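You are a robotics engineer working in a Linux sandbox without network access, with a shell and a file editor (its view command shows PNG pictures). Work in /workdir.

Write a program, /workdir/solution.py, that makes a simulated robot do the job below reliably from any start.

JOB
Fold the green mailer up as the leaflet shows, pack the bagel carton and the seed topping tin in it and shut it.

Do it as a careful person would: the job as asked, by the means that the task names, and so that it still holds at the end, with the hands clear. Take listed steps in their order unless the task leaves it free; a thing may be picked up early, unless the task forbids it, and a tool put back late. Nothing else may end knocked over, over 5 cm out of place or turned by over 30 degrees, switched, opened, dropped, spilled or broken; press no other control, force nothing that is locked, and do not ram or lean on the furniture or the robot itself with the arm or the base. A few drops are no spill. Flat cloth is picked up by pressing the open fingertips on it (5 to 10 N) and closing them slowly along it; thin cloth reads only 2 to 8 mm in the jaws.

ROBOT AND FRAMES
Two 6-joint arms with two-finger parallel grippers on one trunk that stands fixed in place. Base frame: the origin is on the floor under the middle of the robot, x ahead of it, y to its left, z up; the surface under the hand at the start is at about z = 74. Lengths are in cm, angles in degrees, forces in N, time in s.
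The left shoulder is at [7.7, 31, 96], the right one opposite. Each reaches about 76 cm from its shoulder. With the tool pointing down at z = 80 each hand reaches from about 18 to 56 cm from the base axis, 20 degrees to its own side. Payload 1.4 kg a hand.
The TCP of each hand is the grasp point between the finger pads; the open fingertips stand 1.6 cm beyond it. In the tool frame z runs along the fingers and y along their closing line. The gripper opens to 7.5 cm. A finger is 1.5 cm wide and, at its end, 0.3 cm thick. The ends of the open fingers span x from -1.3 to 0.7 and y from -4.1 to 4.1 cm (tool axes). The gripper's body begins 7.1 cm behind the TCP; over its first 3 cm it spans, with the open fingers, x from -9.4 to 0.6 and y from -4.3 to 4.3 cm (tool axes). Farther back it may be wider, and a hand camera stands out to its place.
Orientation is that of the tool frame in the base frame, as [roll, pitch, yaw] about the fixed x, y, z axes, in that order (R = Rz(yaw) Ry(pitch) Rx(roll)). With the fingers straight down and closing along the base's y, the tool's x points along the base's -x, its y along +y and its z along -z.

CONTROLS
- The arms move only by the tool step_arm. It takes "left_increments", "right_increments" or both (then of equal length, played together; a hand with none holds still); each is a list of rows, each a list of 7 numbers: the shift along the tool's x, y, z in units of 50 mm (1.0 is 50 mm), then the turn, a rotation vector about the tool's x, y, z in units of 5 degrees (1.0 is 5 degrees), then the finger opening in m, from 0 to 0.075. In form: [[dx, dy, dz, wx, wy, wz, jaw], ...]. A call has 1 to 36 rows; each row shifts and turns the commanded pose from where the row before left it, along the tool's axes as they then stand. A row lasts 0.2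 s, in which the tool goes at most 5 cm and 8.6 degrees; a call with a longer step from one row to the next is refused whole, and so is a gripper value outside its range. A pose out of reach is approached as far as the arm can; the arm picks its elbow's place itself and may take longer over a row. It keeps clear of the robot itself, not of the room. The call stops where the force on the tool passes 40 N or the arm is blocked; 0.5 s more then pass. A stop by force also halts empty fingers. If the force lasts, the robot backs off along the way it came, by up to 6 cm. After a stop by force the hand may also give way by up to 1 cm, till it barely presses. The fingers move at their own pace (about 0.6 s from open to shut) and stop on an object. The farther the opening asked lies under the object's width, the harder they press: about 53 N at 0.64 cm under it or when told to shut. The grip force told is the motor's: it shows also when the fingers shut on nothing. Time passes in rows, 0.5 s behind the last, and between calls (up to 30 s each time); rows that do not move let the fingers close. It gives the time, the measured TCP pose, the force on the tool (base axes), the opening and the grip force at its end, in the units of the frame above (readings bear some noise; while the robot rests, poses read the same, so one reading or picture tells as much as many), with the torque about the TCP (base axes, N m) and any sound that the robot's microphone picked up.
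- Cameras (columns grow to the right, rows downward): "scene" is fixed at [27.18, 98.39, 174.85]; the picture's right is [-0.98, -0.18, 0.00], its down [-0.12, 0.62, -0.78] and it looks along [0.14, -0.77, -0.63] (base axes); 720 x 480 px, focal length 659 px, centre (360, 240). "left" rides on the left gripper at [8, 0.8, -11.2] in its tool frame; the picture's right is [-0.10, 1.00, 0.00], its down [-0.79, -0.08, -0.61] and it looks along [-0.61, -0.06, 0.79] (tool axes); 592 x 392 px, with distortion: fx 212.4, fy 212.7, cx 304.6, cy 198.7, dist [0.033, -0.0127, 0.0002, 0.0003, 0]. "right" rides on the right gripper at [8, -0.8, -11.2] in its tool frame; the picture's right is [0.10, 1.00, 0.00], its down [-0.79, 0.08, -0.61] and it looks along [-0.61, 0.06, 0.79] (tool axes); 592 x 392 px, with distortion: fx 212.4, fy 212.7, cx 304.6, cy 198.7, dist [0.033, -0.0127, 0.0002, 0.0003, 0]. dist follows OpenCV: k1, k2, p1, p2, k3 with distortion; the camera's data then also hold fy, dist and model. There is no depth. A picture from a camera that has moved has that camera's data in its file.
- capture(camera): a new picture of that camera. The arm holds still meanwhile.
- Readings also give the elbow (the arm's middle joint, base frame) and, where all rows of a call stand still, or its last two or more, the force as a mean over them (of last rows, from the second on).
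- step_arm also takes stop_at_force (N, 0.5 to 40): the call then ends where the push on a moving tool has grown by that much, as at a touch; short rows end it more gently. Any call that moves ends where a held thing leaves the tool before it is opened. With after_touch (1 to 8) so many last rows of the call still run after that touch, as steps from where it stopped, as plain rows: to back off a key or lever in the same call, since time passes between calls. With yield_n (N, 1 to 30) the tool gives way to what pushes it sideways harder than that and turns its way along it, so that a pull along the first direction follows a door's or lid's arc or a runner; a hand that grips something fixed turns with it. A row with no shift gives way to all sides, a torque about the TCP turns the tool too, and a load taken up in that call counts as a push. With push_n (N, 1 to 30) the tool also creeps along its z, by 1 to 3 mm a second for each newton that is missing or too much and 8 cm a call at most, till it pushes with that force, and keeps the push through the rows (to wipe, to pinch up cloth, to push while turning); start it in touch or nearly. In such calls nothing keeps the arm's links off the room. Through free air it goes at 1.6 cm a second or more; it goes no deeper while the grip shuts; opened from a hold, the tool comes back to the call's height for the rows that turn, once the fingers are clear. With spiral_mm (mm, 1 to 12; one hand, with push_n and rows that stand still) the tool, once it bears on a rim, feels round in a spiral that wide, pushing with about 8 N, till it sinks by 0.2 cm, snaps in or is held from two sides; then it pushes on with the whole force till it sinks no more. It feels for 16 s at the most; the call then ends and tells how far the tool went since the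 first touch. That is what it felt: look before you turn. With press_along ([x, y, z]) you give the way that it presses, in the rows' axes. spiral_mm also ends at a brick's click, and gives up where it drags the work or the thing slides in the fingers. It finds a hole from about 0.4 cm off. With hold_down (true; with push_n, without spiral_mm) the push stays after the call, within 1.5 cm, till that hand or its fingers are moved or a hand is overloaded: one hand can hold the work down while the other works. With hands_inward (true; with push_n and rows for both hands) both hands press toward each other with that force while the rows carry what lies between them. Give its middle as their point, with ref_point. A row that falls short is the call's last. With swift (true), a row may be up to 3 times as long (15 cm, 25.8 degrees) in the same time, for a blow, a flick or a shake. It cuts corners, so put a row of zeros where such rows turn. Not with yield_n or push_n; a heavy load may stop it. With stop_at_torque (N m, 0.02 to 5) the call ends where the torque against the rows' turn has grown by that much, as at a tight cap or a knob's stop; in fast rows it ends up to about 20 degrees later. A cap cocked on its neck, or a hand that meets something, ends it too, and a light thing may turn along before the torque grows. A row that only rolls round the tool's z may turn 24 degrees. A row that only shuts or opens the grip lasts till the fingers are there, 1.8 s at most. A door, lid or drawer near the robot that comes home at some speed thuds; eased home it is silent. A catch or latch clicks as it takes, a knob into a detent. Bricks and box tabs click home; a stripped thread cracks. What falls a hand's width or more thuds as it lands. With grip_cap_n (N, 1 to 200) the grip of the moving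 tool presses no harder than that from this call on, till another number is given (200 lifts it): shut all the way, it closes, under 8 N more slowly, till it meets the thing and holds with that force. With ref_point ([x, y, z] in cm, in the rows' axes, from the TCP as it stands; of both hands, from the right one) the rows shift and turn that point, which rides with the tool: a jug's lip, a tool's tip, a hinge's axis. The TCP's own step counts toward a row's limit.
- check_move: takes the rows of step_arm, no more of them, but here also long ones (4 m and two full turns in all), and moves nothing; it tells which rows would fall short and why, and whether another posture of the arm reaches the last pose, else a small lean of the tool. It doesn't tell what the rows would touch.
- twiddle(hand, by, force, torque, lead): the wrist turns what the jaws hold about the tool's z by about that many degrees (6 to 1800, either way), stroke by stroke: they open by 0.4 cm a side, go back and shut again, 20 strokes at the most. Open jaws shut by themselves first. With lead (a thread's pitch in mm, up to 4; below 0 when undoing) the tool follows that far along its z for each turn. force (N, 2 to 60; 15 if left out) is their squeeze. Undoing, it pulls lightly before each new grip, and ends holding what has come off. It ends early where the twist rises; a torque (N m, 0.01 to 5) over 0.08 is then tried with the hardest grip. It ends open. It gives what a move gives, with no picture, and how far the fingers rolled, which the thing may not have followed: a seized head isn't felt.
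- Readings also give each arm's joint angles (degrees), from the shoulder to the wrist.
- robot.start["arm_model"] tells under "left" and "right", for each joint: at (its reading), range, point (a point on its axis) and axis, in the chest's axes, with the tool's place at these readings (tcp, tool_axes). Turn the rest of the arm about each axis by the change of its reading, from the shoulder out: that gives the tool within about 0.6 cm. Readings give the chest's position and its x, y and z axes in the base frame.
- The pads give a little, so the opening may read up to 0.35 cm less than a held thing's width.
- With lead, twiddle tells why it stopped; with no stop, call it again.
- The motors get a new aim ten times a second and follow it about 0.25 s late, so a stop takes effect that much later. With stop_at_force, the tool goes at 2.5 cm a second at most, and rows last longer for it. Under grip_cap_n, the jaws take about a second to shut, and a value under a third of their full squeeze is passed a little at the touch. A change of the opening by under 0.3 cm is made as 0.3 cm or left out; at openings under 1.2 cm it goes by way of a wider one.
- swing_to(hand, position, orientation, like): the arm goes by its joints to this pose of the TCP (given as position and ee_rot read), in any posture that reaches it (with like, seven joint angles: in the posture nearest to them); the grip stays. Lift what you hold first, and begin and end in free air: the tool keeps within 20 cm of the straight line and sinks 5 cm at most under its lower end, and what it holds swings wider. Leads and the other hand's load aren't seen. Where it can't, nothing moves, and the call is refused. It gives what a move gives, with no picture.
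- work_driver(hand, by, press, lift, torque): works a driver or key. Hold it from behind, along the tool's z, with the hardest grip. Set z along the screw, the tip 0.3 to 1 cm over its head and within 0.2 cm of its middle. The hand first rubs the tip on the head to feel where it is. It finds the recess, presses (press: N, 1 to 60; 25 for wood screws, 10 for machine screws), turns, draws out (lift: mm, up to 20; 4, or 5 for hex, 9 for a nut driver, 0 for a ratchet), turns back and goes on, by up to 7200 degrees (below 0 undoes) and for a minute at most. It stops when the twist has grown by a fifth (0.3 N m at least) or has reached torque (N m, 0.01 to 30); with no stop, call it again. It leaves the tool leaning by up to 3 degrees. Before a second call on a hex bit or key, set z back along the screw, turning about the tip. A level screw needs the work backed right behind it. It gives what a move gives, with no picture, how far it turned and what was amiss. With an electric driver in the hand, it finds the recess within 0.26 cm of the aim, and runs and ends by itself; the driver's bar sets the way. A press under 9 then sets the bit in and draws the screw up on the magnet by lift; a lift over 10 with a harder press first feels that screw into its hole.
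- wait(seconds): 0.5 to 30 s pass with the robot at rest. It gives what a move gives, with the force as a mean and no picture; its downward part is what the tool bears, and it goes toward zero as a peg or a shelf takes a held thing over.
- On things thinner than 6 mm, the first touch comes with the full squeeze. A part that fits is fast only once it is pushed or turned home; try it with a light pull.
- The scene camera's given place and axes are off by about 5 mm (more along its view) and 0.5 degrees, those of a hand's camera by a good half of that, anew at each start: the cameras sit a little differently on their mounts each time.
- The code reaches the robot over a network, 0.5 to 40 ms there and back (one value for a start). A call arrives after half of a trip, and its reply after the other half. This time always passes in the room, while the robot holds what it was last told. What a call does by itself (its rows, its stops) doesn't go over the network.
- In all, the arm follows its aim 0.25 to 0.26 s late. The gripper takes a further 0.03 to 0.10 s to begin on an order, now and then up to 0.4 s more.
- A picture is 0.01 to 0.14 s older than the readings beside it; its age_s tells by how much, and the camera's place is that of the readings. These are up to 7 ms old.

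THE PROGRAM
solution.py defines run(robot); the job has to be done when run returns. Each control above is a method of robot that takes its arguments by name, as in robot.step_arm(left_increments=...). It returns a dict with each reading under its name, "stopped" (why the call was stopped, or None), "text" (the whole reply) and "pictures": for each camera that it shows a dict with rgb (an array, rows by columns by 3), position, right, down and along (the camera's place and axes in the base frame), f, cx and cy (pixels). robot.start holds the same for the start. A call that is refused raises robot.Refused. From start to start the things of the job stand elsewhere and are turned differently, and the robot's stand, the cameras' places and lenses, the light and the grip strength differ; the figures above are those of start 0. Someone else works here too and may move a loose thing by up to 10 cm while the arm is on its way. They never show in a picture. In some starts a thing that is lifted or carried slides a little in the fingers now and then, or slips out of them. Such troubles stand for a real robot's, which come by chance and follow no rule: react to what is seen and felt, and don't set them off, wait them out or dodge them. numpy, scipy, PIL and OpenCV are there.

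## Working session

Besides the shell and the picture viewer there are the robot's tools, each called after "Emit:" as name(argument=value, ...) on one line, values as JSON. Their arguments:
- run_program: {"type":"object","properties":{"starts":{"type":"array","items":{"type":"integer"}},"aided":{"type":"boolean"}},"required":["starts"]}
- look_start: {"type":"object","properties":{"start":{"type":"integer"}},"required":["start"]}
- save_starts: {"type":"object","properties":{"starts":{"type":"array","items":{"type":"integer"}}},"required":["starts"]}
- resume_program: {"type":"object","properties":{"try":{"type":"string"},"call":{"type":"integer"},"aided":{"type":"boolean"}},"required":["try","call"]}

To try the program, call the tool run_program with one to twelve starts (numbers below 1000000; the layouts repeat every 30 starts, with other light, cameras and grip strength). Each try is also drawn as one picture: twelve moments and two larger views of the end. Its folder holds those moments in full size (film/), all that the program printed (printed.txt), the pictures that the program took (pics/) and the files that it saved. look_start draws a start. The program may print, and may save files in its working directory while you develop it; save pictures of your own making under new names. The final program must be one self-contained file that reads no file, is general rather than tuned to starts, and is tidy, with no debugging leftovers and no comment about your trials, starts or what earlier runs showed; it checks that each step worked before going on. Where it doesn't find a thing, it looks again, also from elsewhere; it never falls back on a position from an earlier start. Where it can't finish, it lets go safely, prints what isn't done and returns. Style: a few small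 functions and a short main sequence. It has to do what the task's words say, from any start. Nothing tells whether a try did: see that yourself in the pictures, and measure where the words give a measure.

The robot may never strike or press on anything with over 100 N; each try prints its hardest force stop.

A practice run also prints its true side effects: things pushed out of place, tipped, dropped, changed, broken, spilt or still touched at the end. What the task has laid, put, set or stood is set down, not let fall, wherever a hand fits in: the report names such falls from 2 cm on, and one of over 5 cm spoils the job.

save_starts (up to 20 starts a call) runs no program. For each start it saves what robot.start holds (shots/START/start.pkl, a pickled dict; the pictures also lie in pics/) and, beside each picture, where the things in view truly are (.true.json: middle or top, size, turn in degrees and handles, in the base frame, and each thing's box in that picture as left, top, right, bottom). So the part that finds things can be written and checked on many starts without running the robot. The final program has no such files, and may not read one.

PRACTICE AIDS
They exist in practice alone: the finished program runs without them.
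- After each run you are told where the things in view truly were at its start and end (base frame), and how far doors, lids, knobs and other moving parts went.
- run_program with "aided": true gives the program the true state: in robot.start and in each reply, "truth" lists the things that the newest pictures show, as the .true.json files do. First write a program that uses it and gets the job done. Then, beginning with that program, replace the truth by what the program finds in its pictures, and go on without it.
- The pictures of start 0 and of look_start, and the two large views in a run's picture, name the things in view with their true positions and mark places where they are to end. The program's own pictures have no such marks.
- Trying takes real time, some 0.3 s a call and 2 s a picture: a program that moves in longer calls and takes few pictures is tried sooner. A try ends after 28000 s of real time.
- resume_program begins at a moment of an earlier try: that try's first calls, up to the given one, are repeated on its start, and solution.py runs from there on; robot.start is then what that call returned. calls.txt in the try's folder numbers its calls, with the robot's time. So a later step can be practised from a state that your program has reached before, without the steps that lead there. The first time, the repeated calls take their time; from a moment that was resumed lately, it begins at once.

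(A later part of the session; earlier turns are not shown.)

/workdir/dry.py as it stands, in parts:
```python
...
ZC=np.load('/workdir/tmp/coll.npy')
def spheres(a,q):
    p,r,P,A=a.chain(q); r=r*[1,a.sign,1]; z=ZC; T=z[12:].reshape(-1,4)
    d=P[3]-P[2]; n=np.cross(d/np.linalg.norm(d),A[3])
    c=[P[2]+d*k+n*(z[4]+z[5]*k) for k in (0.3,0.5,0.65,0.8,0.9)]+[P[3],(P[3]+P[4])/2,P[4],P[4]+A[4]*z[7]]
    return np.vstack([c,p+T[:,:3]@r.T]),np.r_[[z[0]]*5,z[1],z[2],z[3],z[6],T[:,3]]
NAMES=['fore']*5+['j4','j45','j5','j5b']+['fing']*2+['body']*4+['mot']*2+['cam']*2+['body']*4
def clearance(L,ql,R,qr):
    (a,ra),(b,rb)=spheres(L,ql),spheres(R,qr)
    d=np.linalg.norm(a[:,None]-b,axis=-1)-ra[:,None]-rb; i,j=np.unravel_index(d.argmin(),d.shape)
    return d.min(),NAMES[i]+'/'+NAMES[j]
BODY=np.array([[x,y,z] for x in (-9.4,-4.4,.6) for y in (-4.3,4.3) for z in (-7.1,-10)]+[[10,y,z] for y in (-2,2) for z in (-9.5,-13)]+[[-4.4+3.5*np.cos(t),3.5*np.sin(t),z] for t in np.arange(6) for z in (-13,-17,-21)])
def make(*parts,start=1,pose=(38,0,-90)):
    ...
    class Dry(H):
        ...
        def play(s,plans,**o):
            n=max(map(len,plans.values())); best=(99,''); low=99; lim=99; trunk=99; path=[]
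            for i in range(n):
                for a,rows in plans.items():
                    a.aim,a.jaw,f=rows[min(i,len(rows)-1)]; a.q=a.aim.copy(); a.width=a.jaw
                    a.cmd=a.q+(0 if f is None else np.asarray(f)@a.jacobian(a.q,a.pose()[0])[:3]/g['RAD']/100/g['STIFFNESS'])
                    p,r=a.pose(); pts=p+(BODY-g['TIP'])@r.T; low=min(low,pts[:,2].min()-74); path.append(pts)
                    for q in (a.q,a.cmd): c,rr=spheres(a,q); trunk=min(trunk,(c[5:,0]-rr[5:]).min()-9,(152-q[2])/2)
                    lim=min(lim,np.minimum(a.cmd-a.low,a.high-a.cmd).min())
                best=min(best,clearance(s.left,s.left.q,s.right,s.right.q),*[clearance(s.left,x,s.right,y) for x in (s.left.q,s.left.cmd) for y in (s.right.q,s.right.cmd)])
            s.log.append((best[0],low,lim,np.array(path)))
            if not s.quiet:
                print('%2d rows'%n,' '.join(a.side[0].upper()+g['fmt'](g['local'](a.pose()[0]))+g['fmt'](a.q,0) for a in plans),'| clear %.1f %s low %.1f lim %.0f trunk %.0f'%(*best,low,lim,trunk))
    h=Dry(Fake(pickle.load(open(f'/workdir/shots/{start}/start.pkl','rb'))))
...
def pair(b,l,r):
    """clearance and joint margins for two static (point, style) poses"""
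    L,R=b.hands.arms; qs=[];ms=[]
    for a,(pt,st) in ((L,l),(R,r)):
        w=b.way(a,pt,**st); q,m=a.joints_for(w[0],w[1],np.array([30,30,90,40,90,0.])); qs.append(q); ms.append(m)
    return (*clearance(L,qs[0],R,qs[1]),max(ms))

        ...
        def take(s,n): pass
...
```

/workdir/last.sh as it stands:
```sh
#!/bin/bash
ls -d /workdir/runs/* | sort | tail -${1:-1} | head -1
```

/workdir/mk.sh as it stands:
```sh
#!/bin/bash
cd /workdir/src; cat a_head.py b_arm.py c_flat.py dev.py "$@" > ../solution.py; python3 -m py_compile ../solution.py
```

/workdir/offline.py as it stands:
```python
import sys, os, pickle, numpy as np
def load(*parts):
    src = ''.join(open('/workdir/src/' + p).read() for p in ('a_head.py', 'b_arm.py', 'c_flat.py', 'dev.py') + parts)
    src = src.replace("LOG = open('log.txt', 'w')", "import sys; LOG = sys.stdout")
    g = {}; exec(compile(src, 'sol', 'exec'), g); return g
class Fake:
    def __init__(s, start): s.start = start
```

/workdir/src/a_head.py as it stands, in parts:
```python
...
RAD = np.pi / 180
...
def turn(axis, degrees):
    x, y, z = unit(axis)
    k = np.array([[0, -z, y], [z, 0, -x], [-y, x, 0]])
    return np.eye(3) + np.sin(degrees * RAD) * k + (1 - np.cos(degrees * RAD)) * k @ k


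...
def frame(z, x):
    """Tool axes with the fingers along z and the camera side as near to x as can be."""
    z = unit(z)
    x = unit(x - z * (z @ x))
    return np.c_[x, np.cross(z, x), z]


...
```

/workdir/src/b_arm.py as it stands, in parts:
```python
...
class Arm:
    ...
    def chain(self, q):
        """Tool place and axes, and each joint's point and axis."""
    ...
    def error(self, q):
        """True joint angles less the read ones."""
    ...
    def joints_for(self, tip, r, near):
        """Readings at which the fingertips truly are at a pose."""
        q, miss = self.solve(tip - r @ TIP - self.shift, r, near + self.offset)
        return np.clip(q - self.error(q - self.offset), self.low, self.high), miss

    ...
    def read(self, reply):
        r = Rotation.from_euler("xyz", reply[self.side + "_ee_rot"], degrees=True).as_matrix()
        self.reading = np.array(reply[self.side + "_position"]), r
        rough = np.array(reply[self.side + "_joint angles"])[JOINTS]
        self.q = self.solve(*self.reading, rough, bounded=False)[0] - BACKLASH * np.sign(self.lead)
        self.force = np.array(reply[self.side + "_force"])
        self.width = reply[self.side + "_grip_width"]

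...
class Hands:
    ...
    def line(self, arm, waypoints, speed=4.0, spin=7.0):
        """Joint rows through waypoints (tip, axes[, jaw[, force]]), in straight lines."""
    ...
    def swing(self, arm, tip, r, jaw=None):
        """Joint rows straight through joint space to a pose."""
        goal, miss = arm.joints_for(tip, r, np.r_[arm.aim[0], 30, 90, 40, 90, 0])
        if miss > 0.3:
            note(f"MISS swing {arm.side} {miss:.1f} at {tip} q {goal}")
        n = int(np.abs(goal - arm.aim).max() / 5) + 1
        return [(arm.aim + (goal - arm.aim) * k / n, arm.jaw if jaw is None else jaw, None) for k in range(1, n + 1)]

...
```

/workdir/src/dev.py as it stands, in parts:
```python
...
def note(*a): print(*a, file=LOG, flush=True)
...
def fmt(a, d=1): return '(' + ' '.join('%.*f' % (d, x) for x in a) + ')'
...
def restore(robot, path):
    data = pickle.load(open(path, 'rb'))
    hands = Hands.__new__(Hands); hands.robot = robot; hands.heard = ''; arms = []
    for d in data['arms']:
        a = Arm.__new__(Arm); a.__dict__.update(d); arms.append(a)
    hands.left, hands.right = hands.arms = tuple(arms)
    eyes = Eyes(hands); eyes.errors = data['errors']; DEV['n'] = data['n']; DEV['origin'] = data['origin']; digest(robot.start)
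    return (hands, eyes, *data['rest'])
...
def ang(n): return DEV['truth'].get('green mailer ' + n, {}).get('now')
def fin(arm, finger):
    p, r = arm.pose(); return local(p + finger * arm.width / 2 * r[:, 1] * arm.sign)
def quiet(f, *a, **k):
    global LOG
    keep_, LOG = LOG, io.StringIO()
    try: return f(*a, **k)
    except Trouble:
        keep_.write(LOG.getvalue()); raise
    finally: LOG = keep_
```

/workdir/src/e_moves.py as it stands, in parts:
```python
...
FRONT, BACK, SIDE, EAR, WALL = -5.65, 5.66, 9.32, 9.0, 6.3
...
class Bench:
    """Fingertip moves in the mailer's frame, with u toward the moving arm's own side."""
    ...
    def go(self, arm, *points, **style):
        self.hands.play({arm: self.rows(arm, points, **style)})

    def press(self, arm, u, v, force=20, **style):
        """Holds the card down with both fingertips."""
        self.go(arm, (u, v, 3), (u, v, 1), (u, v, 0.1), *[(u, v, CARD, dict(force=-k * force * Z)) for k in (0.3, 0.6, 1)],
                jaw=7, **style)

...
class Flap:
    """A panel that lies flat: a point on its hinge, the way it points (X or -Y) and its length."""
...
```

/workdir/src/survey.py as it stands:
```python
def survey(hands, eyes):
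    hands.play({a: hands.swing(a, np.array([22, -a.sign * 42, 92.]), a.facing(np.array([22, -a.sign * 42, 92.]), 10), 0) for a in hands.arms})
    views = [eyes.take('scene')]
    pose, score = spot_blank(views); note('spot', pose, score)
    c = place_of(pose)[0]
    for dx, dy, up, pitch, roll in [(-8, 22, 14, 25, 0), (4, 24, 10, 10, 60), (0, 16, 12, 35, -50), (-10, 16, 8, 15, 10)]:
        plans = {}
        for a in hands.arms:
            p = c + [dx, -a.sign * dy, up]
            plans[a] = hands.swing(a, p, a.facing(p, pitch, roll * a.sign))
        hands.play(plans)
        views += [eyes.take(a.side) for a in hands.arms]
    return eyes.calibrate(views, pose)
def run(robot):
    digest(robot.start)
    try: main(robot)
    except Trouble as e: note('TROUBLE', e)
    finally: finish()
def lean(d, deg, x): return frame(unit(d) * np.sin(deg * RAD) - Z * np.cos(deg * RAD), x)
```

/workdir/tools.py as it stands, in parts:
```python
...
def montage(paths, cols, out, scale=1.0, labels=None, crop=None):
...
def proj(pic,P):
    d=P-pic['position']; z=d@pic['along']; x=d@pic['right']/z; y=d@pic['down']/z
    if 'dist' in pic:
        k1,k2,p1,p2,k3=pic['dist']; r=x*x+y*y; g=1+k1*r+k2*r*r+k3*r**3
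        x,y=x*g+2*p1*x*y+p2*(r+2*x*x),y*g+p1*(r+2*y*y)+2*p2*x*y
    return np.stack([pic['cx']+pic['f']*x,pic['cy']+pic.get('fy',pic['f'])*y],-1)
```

Emit:
resume_program(try="020_start31", call=14, aided=true)

```text
start 31: the program ran to its end; ended at 28 s after 6 calls; force stops 1, the hardest at 52 N; side effects: post box is still touched; picture: runs/023_start31/film.png
truly, at the start (base frame, cm): green mailer middle [37.5, -7.0, 74.1], turned -91.0 degrees; bagel carton middle [49.2, 28.5, 75.1], turned 33.0 degrees; green mailer inside top [37.9, -7.0, 74.3], turned -91.0 degrees; seed topping tin middle [47.7, -26.5, 74.8], turned -11.0 degrees; green mailer left wall top middle [37.7, 9.0, 74.1], turned to 0.0 degrees (shut 90.0, open 0.0); green mailer left front ear middle [29.0, 4.6, 74.1], turned to -0.0 degrees (shut 90.0, open 0.0); green mailer left outer wall middle [37.6, 5.5, 74.1], turned to -0.0 degrees (shut 90.0, open 0.0); green mailer left inner wall middle [37.7, 12.4, 74.1], turned to 0.0 degrees (shut 90.0, open 0.0); green mailer left back ear middle [46.3, 4.4, 74.1], turned to 0.0 degrees (shut 90.0, open 0.0); green mailer front wall middle [28.7, -6.9, 74.1], turned to 0.0 degrees (shut 90.0, open 0.0); green mailer back wall middle [46.3, -7.1, 74.1], turned to -0.0 degrees (shut 90.0, open 0.0); green mailer left lid wing middle [55.1, 3.3, 74.1], turned to 0.0 degrees (shut 90.0, open 0.0); green mailer right front ear middle [28.7, -18.4, 74.1], turned to -0.0 degrees (shut 90.0, open 0.0); green mailer lid middle [54.9, -7.2, 74.1], turned to -0.0 degrees (shut 90.0, open 0.0); green mailer right outer wall middle [37.3, -19.5, 74.1], turned to -0.0 degrees (shut 90.0, open 0.0); green mailer right back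 ear middle [46.0, -18.6, 74.1], turned to 0.0 degrees (shut 90.0, open 0.0)
truly, at the end (base frame, cm): green mailer middle [37.5, -7.0, 74.2], turned -91.0 degrees; bagel carton middle [49.2, 28.5, 75.1], turned 33.0 degrees; green mailer inside top [37.9, -7.0, 74.3], turned -91.0 degrees; seed topping tin middle [47.7, -26.5, 74.8], turned -11.0 degrees; green mailer left outer wall middle [37.7, 5.5, 74.2], turned to 0.0 degrees (shut 90.0, open 0.0); green mailer right front ear middle [28.7, -18.4, 74.2], turned to 0.0 degrees (shut 90.0, open 0.0); green mailer left wall top middle [37.7, 9.0, 74.2], turned to -0.0 degrees (shut 90.0, open 0.0); green mailer front wall middle [28.8, -6.9, 74.2], turned to 0.0 degrees (shut 90.0, open 0.0); green mailer left back ear middle [46.3, 4.4, 74.2], turned to 0.0 degrees (shut 90.0, open 0.0); green mailer left front ear middle [29.0, 4.6, 74.2], turned to 0.0 degrees (shut 90.0, open 0.0); green mailer back wall middle [46.4, -7.1, 74.2], turned to -0.0 degrees (shut 90.0, open 0.0); green mailer left inner wall middle [37.8, 12.4, 74.2], turned to -0.0 degrees (shut 90.0, open 0.0); green mailer right outer wall middle [37.4, -19.5, 74.2], turned to 0.0 degrees (shut 90.0, open 0.0); green mailer right wall top middle [37.4, -23.0, 74.2], turned to 0.0 degrees (shut 90.0, open 0.0); green mailer right inner wall middle [37.3, -26.4, 74.2], turned to -0.0 degrees (shut 90.0, open 0.0); green mailer left lid wing middle [55.1, 3.3, 74.2], turned to 0.0 degrees (shut 90.0, open 0.0)
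truly, parts that move: green mailer left wall top turns from 90 (shut) to 0 (open) degrees: 0 at the start, 0 to 0 on the way, -0 at the end; green mailer left front ear turns from 90 (shut) to 0 (open) degrees: -0 at the start, -0 to -0 on the way, 0 at the end; green mailer left outer wall turns from 90 (shut) to 0 (open) degrees: -0 at the start, -0 to -0 on the way, 0 at the end; green mailer left inner wall turns from 90 (shut) to 0 (open) degrees: 0 at the start, 0 to 0 on the way, -0 at the end; green mailer left back ear turns from 90 (shut) to 0 (open) degrees: 0 at the start, 0 to 0 on the way, 0 at the end; green mailer front wall turns from 90 (shut) to 0 (open) degrees: 0 at the start, 0 to 0 on the way, 0 at the end; green mailer back wall turns from 90 (shut) to 0 (open) degrees: -0 at the start, -0 to -0 on the way, -0 at the end; green mailer left lid wing turns from 90 (shut) to 0 (open) degrees: 0 at the start, 0 to 0 on the way, 0 at the end
```

```bash
cd /workdir && tail -n +3 $(./last.sh)/log.txt | cut -c1-400 
```

```text
17 t24 L(-5.8 -0.3 0.3) e(-0.3 -0.3 0.1) F(4 3 11) j7.0 M(37.5 -7.0 -91)  
18 t27 R(6.6 -9.5 8.4) e(0.1 0.0 -0.2) F(1 0 2) j7.0 M(37.5 -7.0 -91)  
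20 t28 R(6.6 -9.8 5.4) e(0.1 -1.5 4.8) F(1 1 1) j7.0 M(37.5 -7.0 -91) stopped in row 3 (right hand): the force on the tool passed its limit at 52 N (the readings are from after the stop) (hand on the other arm); the commanded pose is now the measured one ['stops so far: 1, the hardest at 52 N', 'stopped in row 3 (right hand): the force on the tool passed its limit at 52 N (the readings are from af
TROUBLE desync
```

```bash
cd /workdir && cat > tmp/c1.py <<'EOF'
import sys; sys.path.insert(0,'/workdir')
from dry import *
g,h,b=make('e_moves.py',pose=(37.4,-7.1,-91))
l=((5.5,0,0.3),dict(lean=32,roll=90,jaw=7))
for w in (8,5,4,3,2,0): print(w,pair(b,l,((6.5,-13,w),dict(jaw=7,finger=1,roll=90,pitch=10))))
l=((5.5,-6,0.3),dict(lean=32,roll=90,jaw=7))
for ln in (20,30): print(ln,pair(b,l,((5.5,-8.4,0.5),dict(jaw=0,lean=ln))))
print(np.round(ZC[:12],1)); print(np.round(ZC[12:].reshape(-1,4),1))
EOF
python3 tmp/c1.py; tail -2 runs/023*/log.txt | cut -c300-900
```

```text
8 (np.float64(3.9991999115490504), 'j4/j5', np.float64(0.00010037867080068114))
5 (np.float64(3.868204156301794), 'body/body', np.float64(0.00010037867080068114))
4 (np.float64(3.94435592190145), 'body/body', np.float64(0.00010037867080068114))
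3 (np.float64(4.237374405966677), 'body/body', np.float64(0.00010037867080068114))
2 (np.float64(4.490236043601502), 'j4/j5', np.float64(0.00018307703728345388))
0 (np.float64(3.6955795490116152), 'body/j5', np.float64(0.0003200838279247682))
20 (np.float64(6.56513346244226), 'fing/fing', np.float64(0.0002707223600868131))
30 (np.float64(7.241772833794114), 'fing/fing', np.float64(0.0005899687876720721))
[ 2.8  5.9  4.8  4.6  1.4  2.4  4.4  0.4  0.  -0.   0.  -0. ]
[[  1.2   4.6   0.6   1. ]
 [ -0.2  -1.9  -4.3   0.3]
 [ -3.3  -1.1  -9.7   0.5]
 [-10.1  -1.3  -9.6  -0.3]
 [  0.7  -4.6 -11.    1.6]
 [  0.3  -1.2 -12.9   1.1]
 [ -5.1   0.7 -12.5   1.1]
 [ -4.5   1.2 -17.    3.4]
 [  4.4   0.3 -11.1   1. ]
 [ 10.2  -1.2  -9.9   1.5]
 [ -2.    4.2  -7.    0.2]
 [ -2.1  -4.1  -8.    0.7]
 [ -8.6   4.3  -7.7   0.5]
 [ -8.7  -2.2  -5.6   0. ]]
opped in row 3 (right hand): the force on the tool passed its limit at 52 N (the readings are from after the stop) (hand on the other arm); the commanded pose is now the measured one']
```

```bash
cd /workdir && python3 -c "
from tools import *
import glob
f=sorted(glob.glob('runs/023_start31/film/*.png')); print(f); im=cv2.imread('runs/023_start31/film.png'); print(im.shape)
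cv2.imwrite('tmp/m.png',cv2.resize(im[600:1000,150:1280],None,fx=1.3,fy=1.3))"
```

```text
['runs/023_start31/film/00_18s.png', 'runs/023_start31/film/01_18s.png', 'runs/023_start31/film/02_18s.png', 'runs/023_start31/film/03_24s.png', 'runs/023_start31/film/04_24s.png', 'runs/023_start31/film/05_24s.png', 'runs/023_start31/film/06_24s.png', 'runs/023_start31/film/07_24s.png', 'runs/023_start31/film/08_24s.png', 'runs/023_start31/film/09_28s.png', 'runs/023_start31/film/10_28s.png', 'runs/023_start31/film/11_28s.png']
(1000, 1280, 3)
```

View /workdir/tmp/m.png

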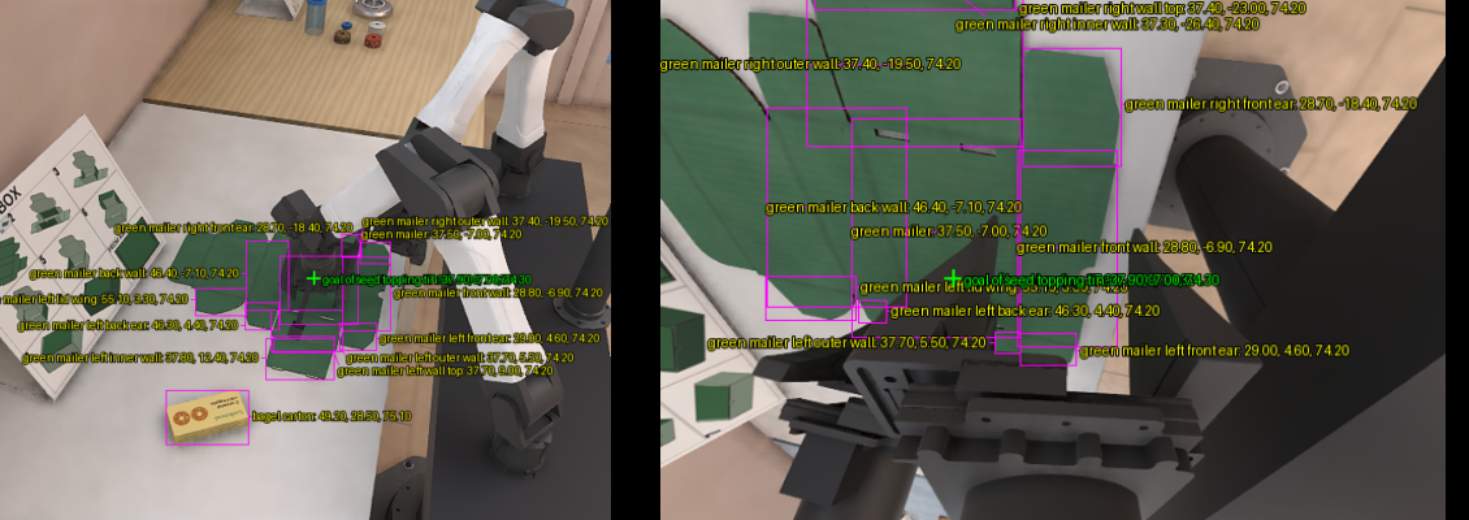

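```bash
cd /workdir && cat > src/x1.py <<'EOF'
def main(robot):
    hands, eyes, pose = restore(robot, '/workdir/runs/020_start31/cal.pkl')
    b = Bench(hands, eyes, pose)
    L, R = hands.arms
    # right camera looks horizontally to the left
    r = frame(np.array([0, np.cos(30 * RAD), np.sin(30 * RAD)]) * [1, 1, -1], Z)
    out = []
    p = np.array([38, 17, 84.])
    hands.play({L: hands.swing(L, p, frame(-Z, -X), 7)})
    r = frame(np.array([0.0, 1, -0.12]), -X)
    hands.play({R: hands.swing(R, np.array([36, -8, 95.]), frame(np.array([-0.55, 1, -0.1]), -X) , 7.5)})
    for roll, jaw in [(0, 7), (45, 7), (90, 7), (135, 0), (158, 0), (-45, 0), (-78, 0)]:
        hands.play({L: hands.swing(L, p, frame(-Z, -X) @ turn(Z, roll), jaw)})
        v = eyes.take('right'); out.append((v.picture, v.place, v.axes, L.pose(), L.chain(L.q)[2:], L.shift))
    pickle.dump(out, open('body.pkl', 'wb'))
EOF
cat > tmp/c1.py <<'EOF'
import sys; sys.path.insert(0,'/workdir')
from dry import *
g,h,b=make('e_moves.py',pose=(37.4,-7.1,-91)); globals().update({k:g[k] for k in ('frame','X','Y','Z','turn')})
L,R=h.arms
for z,x,p in [([0.5,1,-0.1],-X,[40,-8,95.]),([0.55,1,-0.1],-X,[42,-6,95.]),([0,1,0.5],Z,[38,-8,98.]),([0,1,-.1],Z,[38,-8,98.])]:
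    r=frame(np.array(z),x); q,m=R.joints_for(np.array(p),r,np.array([0,30,90,40,90,0.])); print(q,m, r@np.array([-.61,.06,.79]), p+r@np.array([8,-.8,-12.8]))
for roll in (0,90,158,-78,-158,78):
    print(roll,L.joints_for(np.array([38,17,84.]),frame(-Z,-X)@turn(Z,roll),np.array([0,30,90,40,90,0.])))
EOF
python3 tmp/c1.py
```

```text
[  7.18  21.45 145.98 -68.65  34.05  79.86] 0.0042179502148641445 [0.9  0.44 0.02] [ 27.14 -15.94  94.99]
[ 10.79  23.95 142.14 -68.69  39.84  81.24] 0.002442661427004657 [0.91 0.4  0.02] [ 28.84 -13.43  94.94]
[  7.12  87.19  32.75  86.     4.   -32.3 ] 34.736299889668025 [ 0.06  0.98 -0.19] [ 37.2  -23.03  99.43]
[  6.    21.97 134.71 -21.66   8.06 116.  ] 4.992056132132681 [ 0.06  0.73 -0.69] [ 37.2  -19.94 107.23]
0 (array([19.64, 30.12, 94.94, 54.85, 90.  , 19.64]), np.float64(0.0004907748684048429))
90 (array([ 28.72,  25.6 , 101.9 ,  52.45,  90.  , -61.28]), np.float64(0.002228960376271193))
158 (array([  28.1 ,   15.72,  115.89,   48.41,   90.02, -116.  ]), np.float64(3.634842391289724))
-78 (array([ 14.68,  20.82, 108.87,  50.29,  89.99,  92.67]), np.float64(0.004981432518427667))
-158 (array([ 18.95,   9.51, 123.76,  46.78,  89.95, 116.  ]), np.float64(15.934648229723107))
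78 (array([ 27.9 ,  27.14,  99.56,  53.23,  90.  , -50.11]), np.float64(0.0003781603005925831))
```

```bash
cd /workdir && cat > src/x1.py <<'EOF'
def main(robot):
    hands, eyes, pose = restore(robot, '/workdir/runs/020_start31/cal.pkl')
    b = Bench(hands, eyes, [38, 0, -90])
    L, R = hands.arms; out = []
    b.go(R, (22, -5, 18), lean=20, roll=45, jaw=7.5)
    b.go(L, (12, 0, 8), jaw=7)
    b.go(R, (6, 0, 20), lean=45, roll=90, jaw=7.5)
    for roll, jaw in [(0, 7), (-45, 7), (-75, 7), (45, 7), (90, 0), (135, 0)]:
        b.go(L, (12, 0, 8), roll=roll, jaw=jaw)
        v = eyes.take('right'); out.append((v.picture, v.place, v.axes, L.pose(), L.chain(L.q + L.error(L.q))[2:], L.shift))
    pickle.dump(out, open('body.pkl', 'wb'))
EOF
./mk.sh e_moves.py survey.py x1.py
```

```text
(no output)
```

Emit:
resume_program(try="020_start31", call=14)

```text
start 31: the program ran to its end; ended at 37 s after 15 calls; force stops 0; side effects: none; picture: runs/024_start31/film.png
truly, at the start (base frame, cm): green mailer middle [37.5, -7.0, 74.1], turned -91.0 degrees; bagel carton middle [49.2, 28.5, 75.1], turned 33.0 degrees; green mailer inside top [37.9, -7.0, 74.3], turned -91.0 degrees; seed topping tin middle [47.7, -26.5, 74.8], turned -11.0 degrees; green mailer left wall top middle [37.7, 9.0, 74.1], turned to 0.0 degrees (shut 90.0, open 0.0); green mailer left front ear middle [29.0, 4.6, 74.1], turned to -0.0 degrees (shut 90.0, open 0.0); green mailer left outer wall middle [37.6, 5.5, 74.1], turned to -0.0 degrees (shut 90.0, open 0.0); green mailer left inner wall middle [37.7, 12.4, 74.1], turned to 0.0 degrees (shut 90.0, open 0.0); green mailer left back ear middle [46.3, 4.4, 74.1], turned to 0.0 degrees (shut 90.0, open 0.0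); green mailer front wall middle [28.7, -6.9, 74.1], turned to 0.0 degrees (shut 90.0, open 0.0); green mailer back wall middle [46.3, -7.1, 74.1], turned to -0.0 degrees (shut 90.0, open 0.0); green mailer left lid wing middle [55.1, 3.3, 74.1], turned to 0.0 degrees (shut 90.0, open 0.0); green mailer right front ear middle [28.7, -18.4, 74.1], turned to -0.0 degrees (shut 90.0, open 0.0); green mailer lid middle [54.9, -7.2, 74.1], turned to -0.0 degrees (shut 90.0, open 0.0); green mailer right outer wall middle [37.3, -19.5, 74.1], turned to -0.0 degrees (shut 90.0, open 0.0); green mailer right back ear middle [46.0, -18.6, 74.1], turned to 0.0 degrees (shut 90.0, open 0.0)
truly, at the end (base frame, cm): green mailer middle [37.5, -7.0, 74.1], turned -91.0 degrees; bagel carton middle [49.2, 28.5, 75.1], turned 33.0 degrees; green mailer inside top [37.9, -7.0, 74.3], turned -91.0 degrees; seed topping tin middle [47.7, -26.5, 74.8], turned -11.0 degrees; green mailer left inner wall middle [37.7, 12.4, 74.1], turned to 0.0 degrees (shut 90.0, open 0.0); green mailer left wall top middle [37.7, 9.0, 74.1], turned to 0.0 degrees (shut 90.0, open 0.0); green mailer left outer wall middle [37.6, 5.5, 74.1], turned to -0.0 degrees (shut 90.0, open 0.0); green mailer left back ear middle [46.3, 4.4, 74.1], turned to 0.0 degrees (shut 90.0, open 0.0); green mailer left front ear middle [29.0, 4.6, 74.1], turned to -0.0 degrees (shut 90.0, open 0.0); green mailer left lid wing middle [55.1, 3.3, 74.1], turned to 0.0 degrees (shut 90.0, open 0.0); green mailer back wall middle [46.3, -7.1, 74.1], turned to -0.0 degrees (shut 90.0, open 0.0); green mailer front wall middle [28.7, -6.9, 74.1], turned to 0.0 degrees (shut 90.0, open 0.0); green mailer right outer wall middle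 [37.3, -19.5, 74.1], turned to -0.0 degrees (shut 90.0, open 0.0); green mailer right back ear middle [46.0, -18.6, 74.1], turned to 0.0 degrees (shut 90.0, open 0.0); green mailer right front ear middle [28.7, -18.4, 74.1], turned to -0.0 degrees (shut 90.0, open 0.0); green mailer right wall top middle [37.3, -23.0, 74.1], turned to 0.0 degrees (shut 90.0, open 0.0)
truly, parts that move: green mailer left wall top turns from 90 (shut) to 0 (open) degrees: 0 at the start, 0 to 0 on the way, 0 at the end; green mailer left front ear turns from 90 (shut) to 0 (open) degrees: -0 at the start, -0 to -0 on the way, -0 at the end; green mailer left outer wall turns from 90 (shut) to 0 (open) degrees: -0 at the start, -0 to -0 on the way, -0 at the end; green mailer left inner wall turns from 90 (shut) to 0 (open) degrees: 0 at the start, 0 to 0 on the way, 0 at the end; green mailer left back ear turns from 90 (shut) to 0 (open) degrees: 0 at the start, 0 to 0 on the way, 0 at the end; green mailer front wall turns from 90 (shut) to 0 (open) degrees: 0 at the start, 0 to 0 on the way, 0 at the end; green mailer back wall turns from 90 (shut) to 0 (open) degrees: -0 at the start, -0 to -0 on the way, -0 at the end; green mailer left lid wing turns from 90 (shut) to 0 (open) degrees: 0 at the start, 0 to 0 on the way, 0 at the end
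```

```bash
cd /workdir && cat > tmp/b1.py <<'EOF'
import sys,subprocess; sys.path.insert(0,'/workdir')
from tools import *
d=pickle.load(open(sys.argv[1]+'/body.pkl','rb')); ims=[]
for pic,place,axes,(tip,r),(P,A),shift in d:
    pic=dict(pic,position=place,right=axes[:,0],down=axes[:,1],along=axes[:,2])
    im=cv2.resize((255*(pic['rgb']/255.)**0.55).astype(np.uint8)[:,:,::-1],None,fx=2,fy=2,interpolation=cv2.INTER_CUBIC).copy()
    tcp=tip-r@[0.1,0,1.6]
    def ln(a,b,c):
        p=proj(pic,tcp+np.array([a,b])@r.T)*2; cv2.line(im,tuple(p[0].astype(int).tolist()),tuple(p[1].astype(int).tolist()),c,1,cv2.LINE_AA)
    def box(lo,hi,c):
        C=[[x,y,z] for x in (lo[0],hi[0]) for y in (lo[1],hi[1]) for z in (lo[2],hi[2])]
        for i in range(8):
            for k in (1,2,4):
                if not i&k: ln(C[i],C[i|k],c)
    box([-9.4,-4.3,-10.1],[0.6,4.3,-7.1],(0,0,255)); box([-7.4,-3,-17],[-1.4,3,-10.1],(0,255,0)); box([6,-2,-13],[10,2,-9],(255,255,0))
    ims.append(np.rot90(im,1)[250:1050,100:700].copy())
montage(ims,3,'tmp/m.png',0.85)
EOF
python3 tmp/b1.py $(./last.sh)
```

```text
(no output)
```

View /workdir/tmp/m.png

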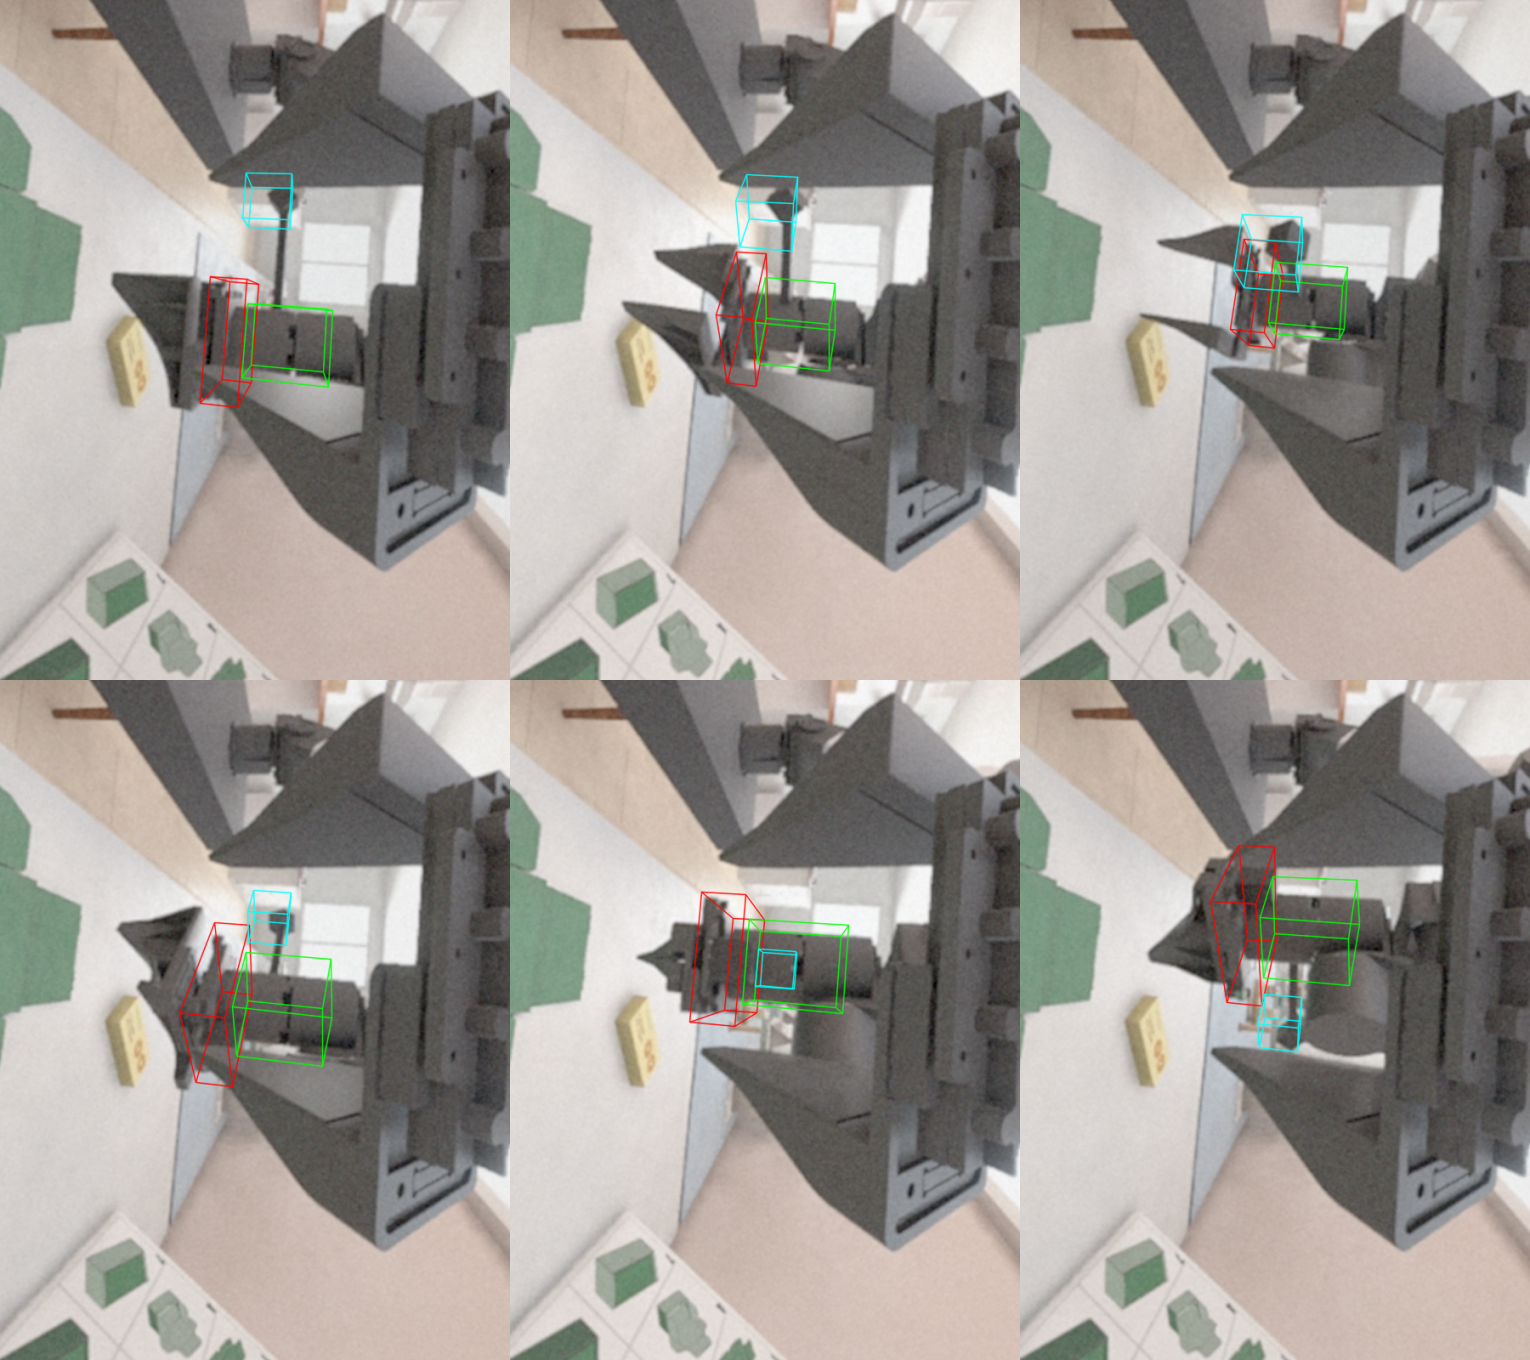

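```bash
cd /workdir && cat > tmp/b1.py <<'EOF'
import sys,subprocess; sys.path.insert(0,'/workdir')
from tools import *
d=pickle.load(open(sys.argv[1]+'/body.pkl','rb')); ims=[]; S=6
for k,(pic,place,axes,(tip,r),(P,A),shift) in enumerate(d):
    if k not in (0,2,4): continue
    j=7 if k<4 else 0
    pic=dict(pic,position=place,right=axes[:,0],down=axes[:,1],along=axes[:,2])
    im=cv2.resize((255*(pic['rgb']/255.)**0.5).astype(np.uint8)[:,:,::-1],None,fx=S,fy=S,interpolation=cv2.INTER_CUBIC).copy()
    tcp=tip-r@[0.1,0,1.6]
    def ln(a,b,c):
        p=(proj(pic,tcp+np.array([a,b])@r.T))*S; cv2.line(im,tuple(p[0].astype(int).tolist()),tuple(p[1].astype(int).tolist()),c,1,cv2.LINE_AA)
    for s in (-1,1):
        T=[[0.7,s*j/2,1.6],[-0.8,s*j/2,1.6],[-0.8,s*(j/2+.3),1.6],[0.7,s*(j/2+.3),1.6]]
        B=[[0.6,s*j/2,-5],[-9.4,s*j/2,-5],[-9.4,s*(j/2+2.2),-5],[0.6,s*(j/2+2.2),-5]]
        for i in range(4): ln(T[i],B[i],(0,0,255) if s>0 else (0,255,0)); ln(B[i],B[i-1],(0,0,255) if s>0 else (0,255,0))
    c=(proj(pic,tcp+r@[-4,0,-5])*S).astype(int)
    ims.append(np.rot90(im[c[1]-280:c[1]+280,c[0]-280:c[0]+280],2).copy())
montage(ims,3,'tmp/m.png',0.9)
EOF
python3 tmp/b1.py $(./last.sh)
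```

```text
(no output)
```

View /workdir/tmp/m.png

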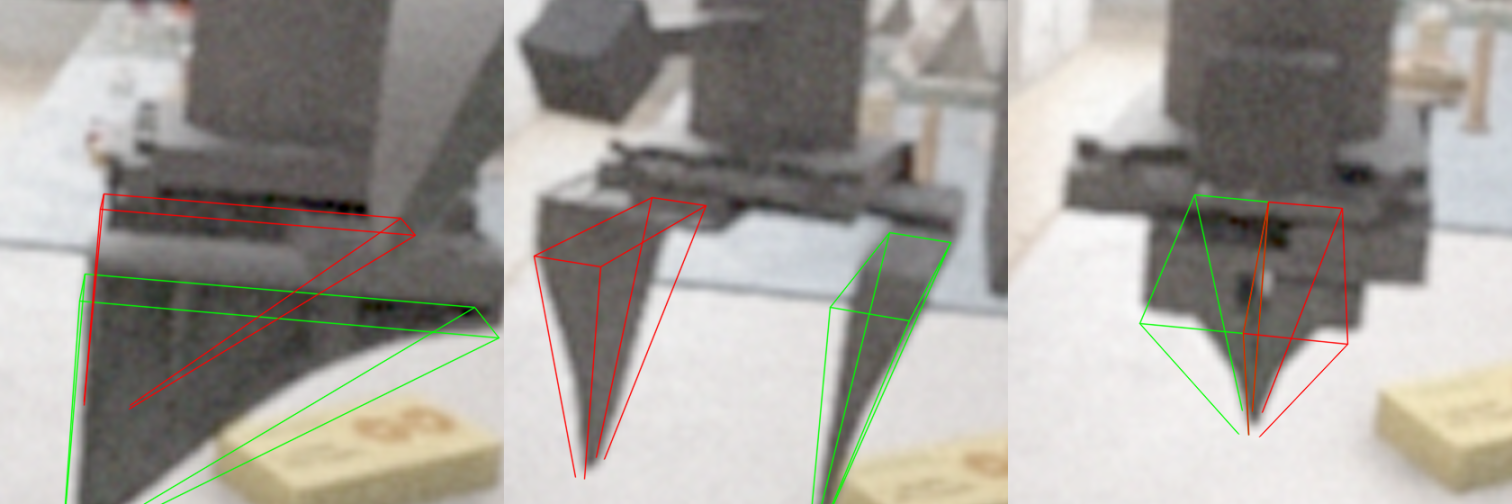

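```bash
cd /workdir && python3 - <<'EOF'
s=open('dry.py').read()
s=s.replace("def clearance(L,ql,R,qr):","def guard(L,ql,R,qr):")
s=s.replace("BODY=np.array(","""from scipy.spatial import cKDTree
import functools
def hexa(A,B,n=(9,3,8)):
    A,B=np.array(A,float),np.array(B,float); o=[]
    for t in np.linspace(0,1,n[2]):
        Q=A+(B-A)*t
        for a in np.linspace(0,1,n[0]):
            for c in np.linspace(0,1,n[1]): o.append((Q[0]*(1-a)+Q[1]*a)*(1-c)+(Q[3]*(1-a)+Q[2]*a)*c)
    return np.array(o)
def rect(x0,x1,y0,y1,z): return [[x0,y0,z],[x1,y0,z],[x1,y1,z],[x0,y1,z]]
@functools.lru_cache(None)
def cloud(j):
    o=[]
    for s in (-1,1):
        B=rect(-9.4,0.6,s*j/2,s*(j/2+2.2),-5)
        o+=[hexa(rect(-.8,.7,s*j/2,s*(j/2+.3),1.6),B),hexa(B,rect(-9.4,0.6,s*j/2,s*(j/2+2.2),-6.8),(9,3,3))]
    o+=[hexa(rect(-9.4,.6,-4.5,4.5,-7),rect(-9.4,.6,-4.5,4.5,-8.6),(9,8,2)),hexa(rect(7,10.5,-2,2,-9.5),rect(7,10.5,-2,2,-13.5),(4,4,4))]
    o+=[np.array([[-4.4+3*np.cos(t),3*np.sin(t),z] for t in np.arange(0,6.28,.4) for z in np.arange(-9,-19,-1.2)]+[[x,0,-12.3] for x in range(-1,8)])]
    return np.vstack(o)
def hand(a,q,j):
    p,r=a.pose(q); return p+(cloud(round(float(j),1))-[0.1,0,1.6])@r.T
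def touch(L,ql,jl,R,qr,jr):
    a,b=hand(L,ql,jl),hand(R,qr,jr); d=cKDTree(a).query(b)[0].min()
    for pts,(c,r) in ((a,spheres(R,qr)),(b,spheres(L,ql))):
        d=min(d,(np.linalg.norm(pts[:,None]-c[:9],axis=-1)-np.minimum(r[:9],4.6)).min())
    return d
def clearance(L,ql,R,qr): return guard(L,ql,R,qr)
BODY=np.array(""")
s=s.replace("best=(99,''); low=99;","best=(99,''); phys=99; lid=99; low=99;")
s=s.replace("pts=p+(BODY-g['TIP'])@r.T; low=min(low,pts[:,2].min()-74); path.append(pts)","""pts=hand(a,a.q,a.jaw); low=min(low,pts[(pts-p)@r[:,2]<-4][:,2].min()-74); path.append(pts)
                    l=g['local'](pts); l=l[(abs(l[:,0])<14)&(l[:,2]>6.8)&(l[:,2]<23.2)]
                    if len(l): lid=min(lid,5.5-l[:,1].max())""")
s=s.replace("                best=min(best,","                phys=min(phys,touch(s.left,s.left.q,s.left.jaw,s.right,s.right.q,s.right.jaw))\n                best=min(best,")
s=s.replace("'| clear %.1f %s low %.1f lim %.0f trunk %.0f'%(*best,low,lim,trunk))","'| guard %.1f %s phys %.1f low %.1f lim %.0f trunk %.0f lid %.1f'%(*best,phys,low,lim,trunk,lid))")
s=s.replace("np.array(path)))","path))")
s=s.replace("return (*clearance(L,qs[0],R,qs[1]),max(ms))","return 'guard %.1f %s phys %.1f miss %.1f'%(*clearance(L,qs[0],R,qs[1]),touch(L,qs[0],l[1].get('jaw',0),R,qs[1],r[1].get('jaw',0)),max(ms))")
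open('dry.py','w').write(s)
EOF
cat > tmp/c1.py <<'EOF'
import sys; sys.path.insert(0,'/workdir')
from dry import *
g,h,b=make('e_moves.py',pose=(37.4,-7.1,-91))
l=((5.5,0,0.3),dict(lean=32,roll=90,jaw=7))
for w in (8,6,5,4,3,2,0): print(w,pair(b,l,((6.5,-13,w),dict(jaw=7,finger=1,roll=90,pitch=10))))
l=((5.5,-6,0.3),dict(lean=32,roll=90,jaw=7))
for ln in (20,30): print(ln,pair(b,l,((5.5,-8.4,0.5),dict(jaw=0,lean=ln))))
for l in [((5.5,4,0.3),dict(lean=32,roll=90,jaw=7)),((5.5,6,0.3),dict(lean=32,roll=90,jaw=7)),((6.5,0,0.3),dict(lean=40,roll=90,jaw=7)),((4,0,0.3),dict(lean=30,roll=0,jaw=0))]:
  print(l,[pair(b,l,((6.5,-13,w),dict(jaw=7,finger=1,roll=90,pitch=p))) for w,p in ((0,10),(3,10),(4,-8))])
EOF
python3 tmp/c1.py
```

```text
8 guard 4.0 j4/j5 phys 1.7 miss 0.0
6 guard 3.9 j4/j5 phys 0.6 miss 0.0
5 guard 3.9 body/body phys 0.6 miss 0.0
4 guard 3.9 body/body phys 0.5 miss 0.0
3 guard 4.2 body/body phys 0.5 miss 0.0
2 guard 4.5 j4/j5 phys 0.3 miss 0.0
0 guard 3.7 body/j5 phys 0.3 miss 0.0
20 guard 6.6 fing/fing phys 5.2 miss 0.0
30 guard 7.2 fing/fing phys 6.9 miss 0.0
((5.5, 4, 0.3), {'lean': 32, 'roll': 90, 'jaw': 7}) ['guard 6.8 body/j5 phys 3.6 miss 0.0', 'guard 6.7 j4/j5 phys 3.4 miss 0.0', 'guard 3.6 j4/j5 phys 1.1 miss 0.0']
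((5.5, 6, 0.3), {'lean': 32, 'roll': 90, 'jaw': 7}) ['guard 8.5 body/j5 phys 5.6 miss 0.0', 'guard 8.1 j4/j5 phys 5.4 miss 0.0', 'guard 4.5 j4/j5 phys 3.1 miss 0.0']
((6.5, 0, 0.3), {'lean': 40, 'roll': 90, 'jaw': 7}) ['guard 4.6 body/j5 phys 0.8 miss 0.0', 'guard 5.3 body/body phys 0.8 miss 0.0', 'guard 3.3 body/body phys 0.6 miss 0.0']
((4, 0, 0.3), {'lean': 30, 'roll': 0, 'jaw': 0}) ['guard 6.1 cam/body phys 4.8 miss 0.0', 'guard 7.1 cam/body phys 4.8 miss 0.0', 'guard 4.8 j4/j5 phys 2.7 miss 0.0']
```

```bash
cd /workdir && cat > src/x1.py <<'EOF'
def main(robot):
    hands, eyes, pose = restore(robot, '/workdir/runs/020_start31/cal.pkl')
    b = Bench(hands, eyes, pose)
    L, R = hands.arms
    b.go(R, (18, -8, 12), lean=10, jaw=7, finger=-1)
    b.go(L, (5.5, 6, 8), lean=32, roll=90, jaw=7)
    b.press(L, 5.5, 6, 15, lean=32, roll=90)
    b.go(R, (6.5, -13, 8), jaw=7, finger=1, roll=90, pitch=10)
    eyes.take('right')
    at = Flap(6.5, FRONT, -Y, 6.05).at
    for tilt, push, down in [(10, 4, 2), (10, 4, 2), (10, 2.5, 2), (10, 2.5, 1), (6, 2.5, 2), (6, 4, 2), (15, 2.5, 2), (10, 6, 2), (10, 1.5, 2), (10, 3, 3)]:
        st = dict(jaw=7, finger=1, roll=90, lean=0, pitch=tilt)
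        quiet(b.go, R, at(0, 1.4, 2), at(0, 1.2, 1), at(0, 1.1, 0.4), at(0, 1.0), at(0, 0.9, down=down), at(0, 0.4, push=1, down=down),
             at(0, push=2, down=down), at(0, push=push, down=down), at(0, push=push, down=1), at(0, push=push, down=0.5), **st)
        s = fmt(fin(R, 1), 2)
        quiet(b.go, R, at(2, push=push), at(5, push=push), at(8, push=push), at(11, push=push), **st)
        s += fmt(fin(R, 1), 2) + ' %.1f' % ang('front wall')
        quiet(b.go, R, at(11, push=push), at(11, push=push), at(11, push=push), **st)
        note(tilt, push, down, s, fmt(fin(R, 1), 2), ang('front wall'))
        quiet(b.go, R, at(11, 1.5), at(11, 1.5, 1), **st)
EOF
./mk.sh e_moves.py survey.py x1.py
```

```text
(no output)
```

Emit:
resume_program(try="020_start31", call=14, aided=true)

```text
start 31: the program ran to its end; ended at 88 s after 45 calls; force stops 0; side effects: post box is still touched; post box back is still touched; picture: runs/025_start31/film.png
truly, at the start (base frame, cm): green mailer middle [37.5, -7.0, 74.1], turned -91.0 degrees; bagel carton middle [49.2, 28.5, 75.1], turned 33.0 degrees; green mailer inside top [37.9, -7.0, 74.3], turned -91.0 degrees; seed topping tin middle [47.7, -26.5, 74.8], turned -11.0 degrees; green mailer left wall top middle [37.7, 9.0, 74.1], turned to 0.0 degrees (shut 90.0, open 0.0); green mailer left front ear middle [29.0, 4.6, 74.1], turned to -0.0 degrees (shut 90.0, open 0.0); green mailer left outer wall middle [37.6, 5.5, 74.1], turned to -0.0 degrees (shut 90.0, open 0.0); green mailer left inner wall middle [37.7, 12.4, 74.1], turned to 0.0 degrees (shut 90.0, open 0.0); green mailer left back ear middle [46.3, 4.4, 74.1], turned to 0.0 degrees (shut 90.0, open 0.0); green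 mailer front wall middle [28.7, -6.9, 74.1], turned to 0.0 degrees (shut 90.0, open 0.0); green mailer back wall middle [46.3, -7.1, 74.1], turned to -0.0 degrees (shut 90.0, open 0.0); green mailer left lid wing middle [55.1, 3.3, 74.1], turned to 0.0 degrees (shut 90.0, open 0.0); green mailer right front ear middle [28.7, -18.4, 74.1], turned to -0.0 degrees (shut 90.0, open 0.0); green mailer lid middle [54.9, -7.2, 74.1], turned to -0.0 degrees (shut 90.0, open 0.0); green mailer right outer wall middle [37.3, -19.5, 74.1], turned to -0.0 degrees (shut 90.0, open 0.0); green mailer right back ear middle [46.0, -18.6, 74.1], turned to 0.0 degrees (shut 90.0, open 0.0)
truly, at the end (base frame, cm): green mailer middle [38.0, -7.0, 74.1], turned -88.0 degrees; bagel carton middle [49.2, 28.5, 75.1], turned 33.0 degrees; green mailer inside top [38.4, -7.0, 74.3], turned -88.0 degrees; seed topping tin middle [47.7, -26.5, 74.8], turned -11.0 degrees; green mailer left back ear middle [46.3, 4.8, 74.2], turned to 0.0 degrees (shut 90.0, open 0.0); green mailer back wall middle [46.8, -6.7, 74.1], turned to -0.0 degrees (shut 90.0, open 0.0); green mailer right front ear middle [29.7, -18.8, 74.2], turned to 0.0 degrees (shut 90.0, open 0.0); green mailer front wall middle [29.2, -7.3, 74.2], turned to 1.2 degrees (shut 90.0, open 0.0); green mailer left outer wall middle [37.6, 5.5, 74.2], turned to 0.0 degrees (shut 90.0, open 0.0); green mailer left wall top middle [37.4, 8.9, 74.2], turned to -0.0 degrees (shut 90.0, open 0.0); green mailer left lid wing middle [55.1, 4.1, 74.2], turned to 0.0 degrees (shut 90.0, open 0.0); green mailer lid middle [55.4, -6.4, 74.2], turned to 0.0 degrees (shut 90.0, open 0.0); green mailer right outer wall middle [38.4, -19.5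, 74.2], turned to -0.0 degrees (shut 90.0, open 0.0); green mailer left inner wall middle [37.3, 12.4, 74.2], turned to -0.0 degrees (shut 90.0, open 0.0); green mailer right wall top middle [38.6, -23.0, 74.2], turned to 0.0 degrees (shut 90.0, open 0.0); green mailer left front ear middle [28.9, 4.2, 74.2], turned to 0.0 degrees (shut 90.0, open 0.0)
truly, parts that move: green mailer left wall top turns from 90 (shut) to 0 (open) degrees: 0 at the start, 0 to 0 on the way, -0 at the end; green mailer left front ear turns from 90 (shut) to 0 (open) degrees: -0 at the start, -0 to -0 on the way, 0 at the end; green mailer left outer wall turns from 90 (shut) to 0 (open) degrees: -0 at the start, -0 to -0 on the way, 0 at the end; green mailer left inner wall turns from 90 (shut) to 0 (open) degrees: 0 at the start, 0 to 0 on the way, -0 at the end; green mailer left back ear turns from 90 (shut) to 0 (open) degrees: 0 at the start, 0 to 0 on the way, 0 at the end; green mailer front wall turns from 90 (shut) to 0 (open) degrees: 0 at the start, 0 to 7.8 on the way, 1.2 at the end; green mailer back wall turns from 90 (shut) to 0 (open) degrees: -0 at the start, -0 to 0.1 on the way, -0 at the end; green mailer left lid wing turns from 90 (shut) to 0 (open) degrees: 0 at the start, 0 to 0 on the way, 0 at the end
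```

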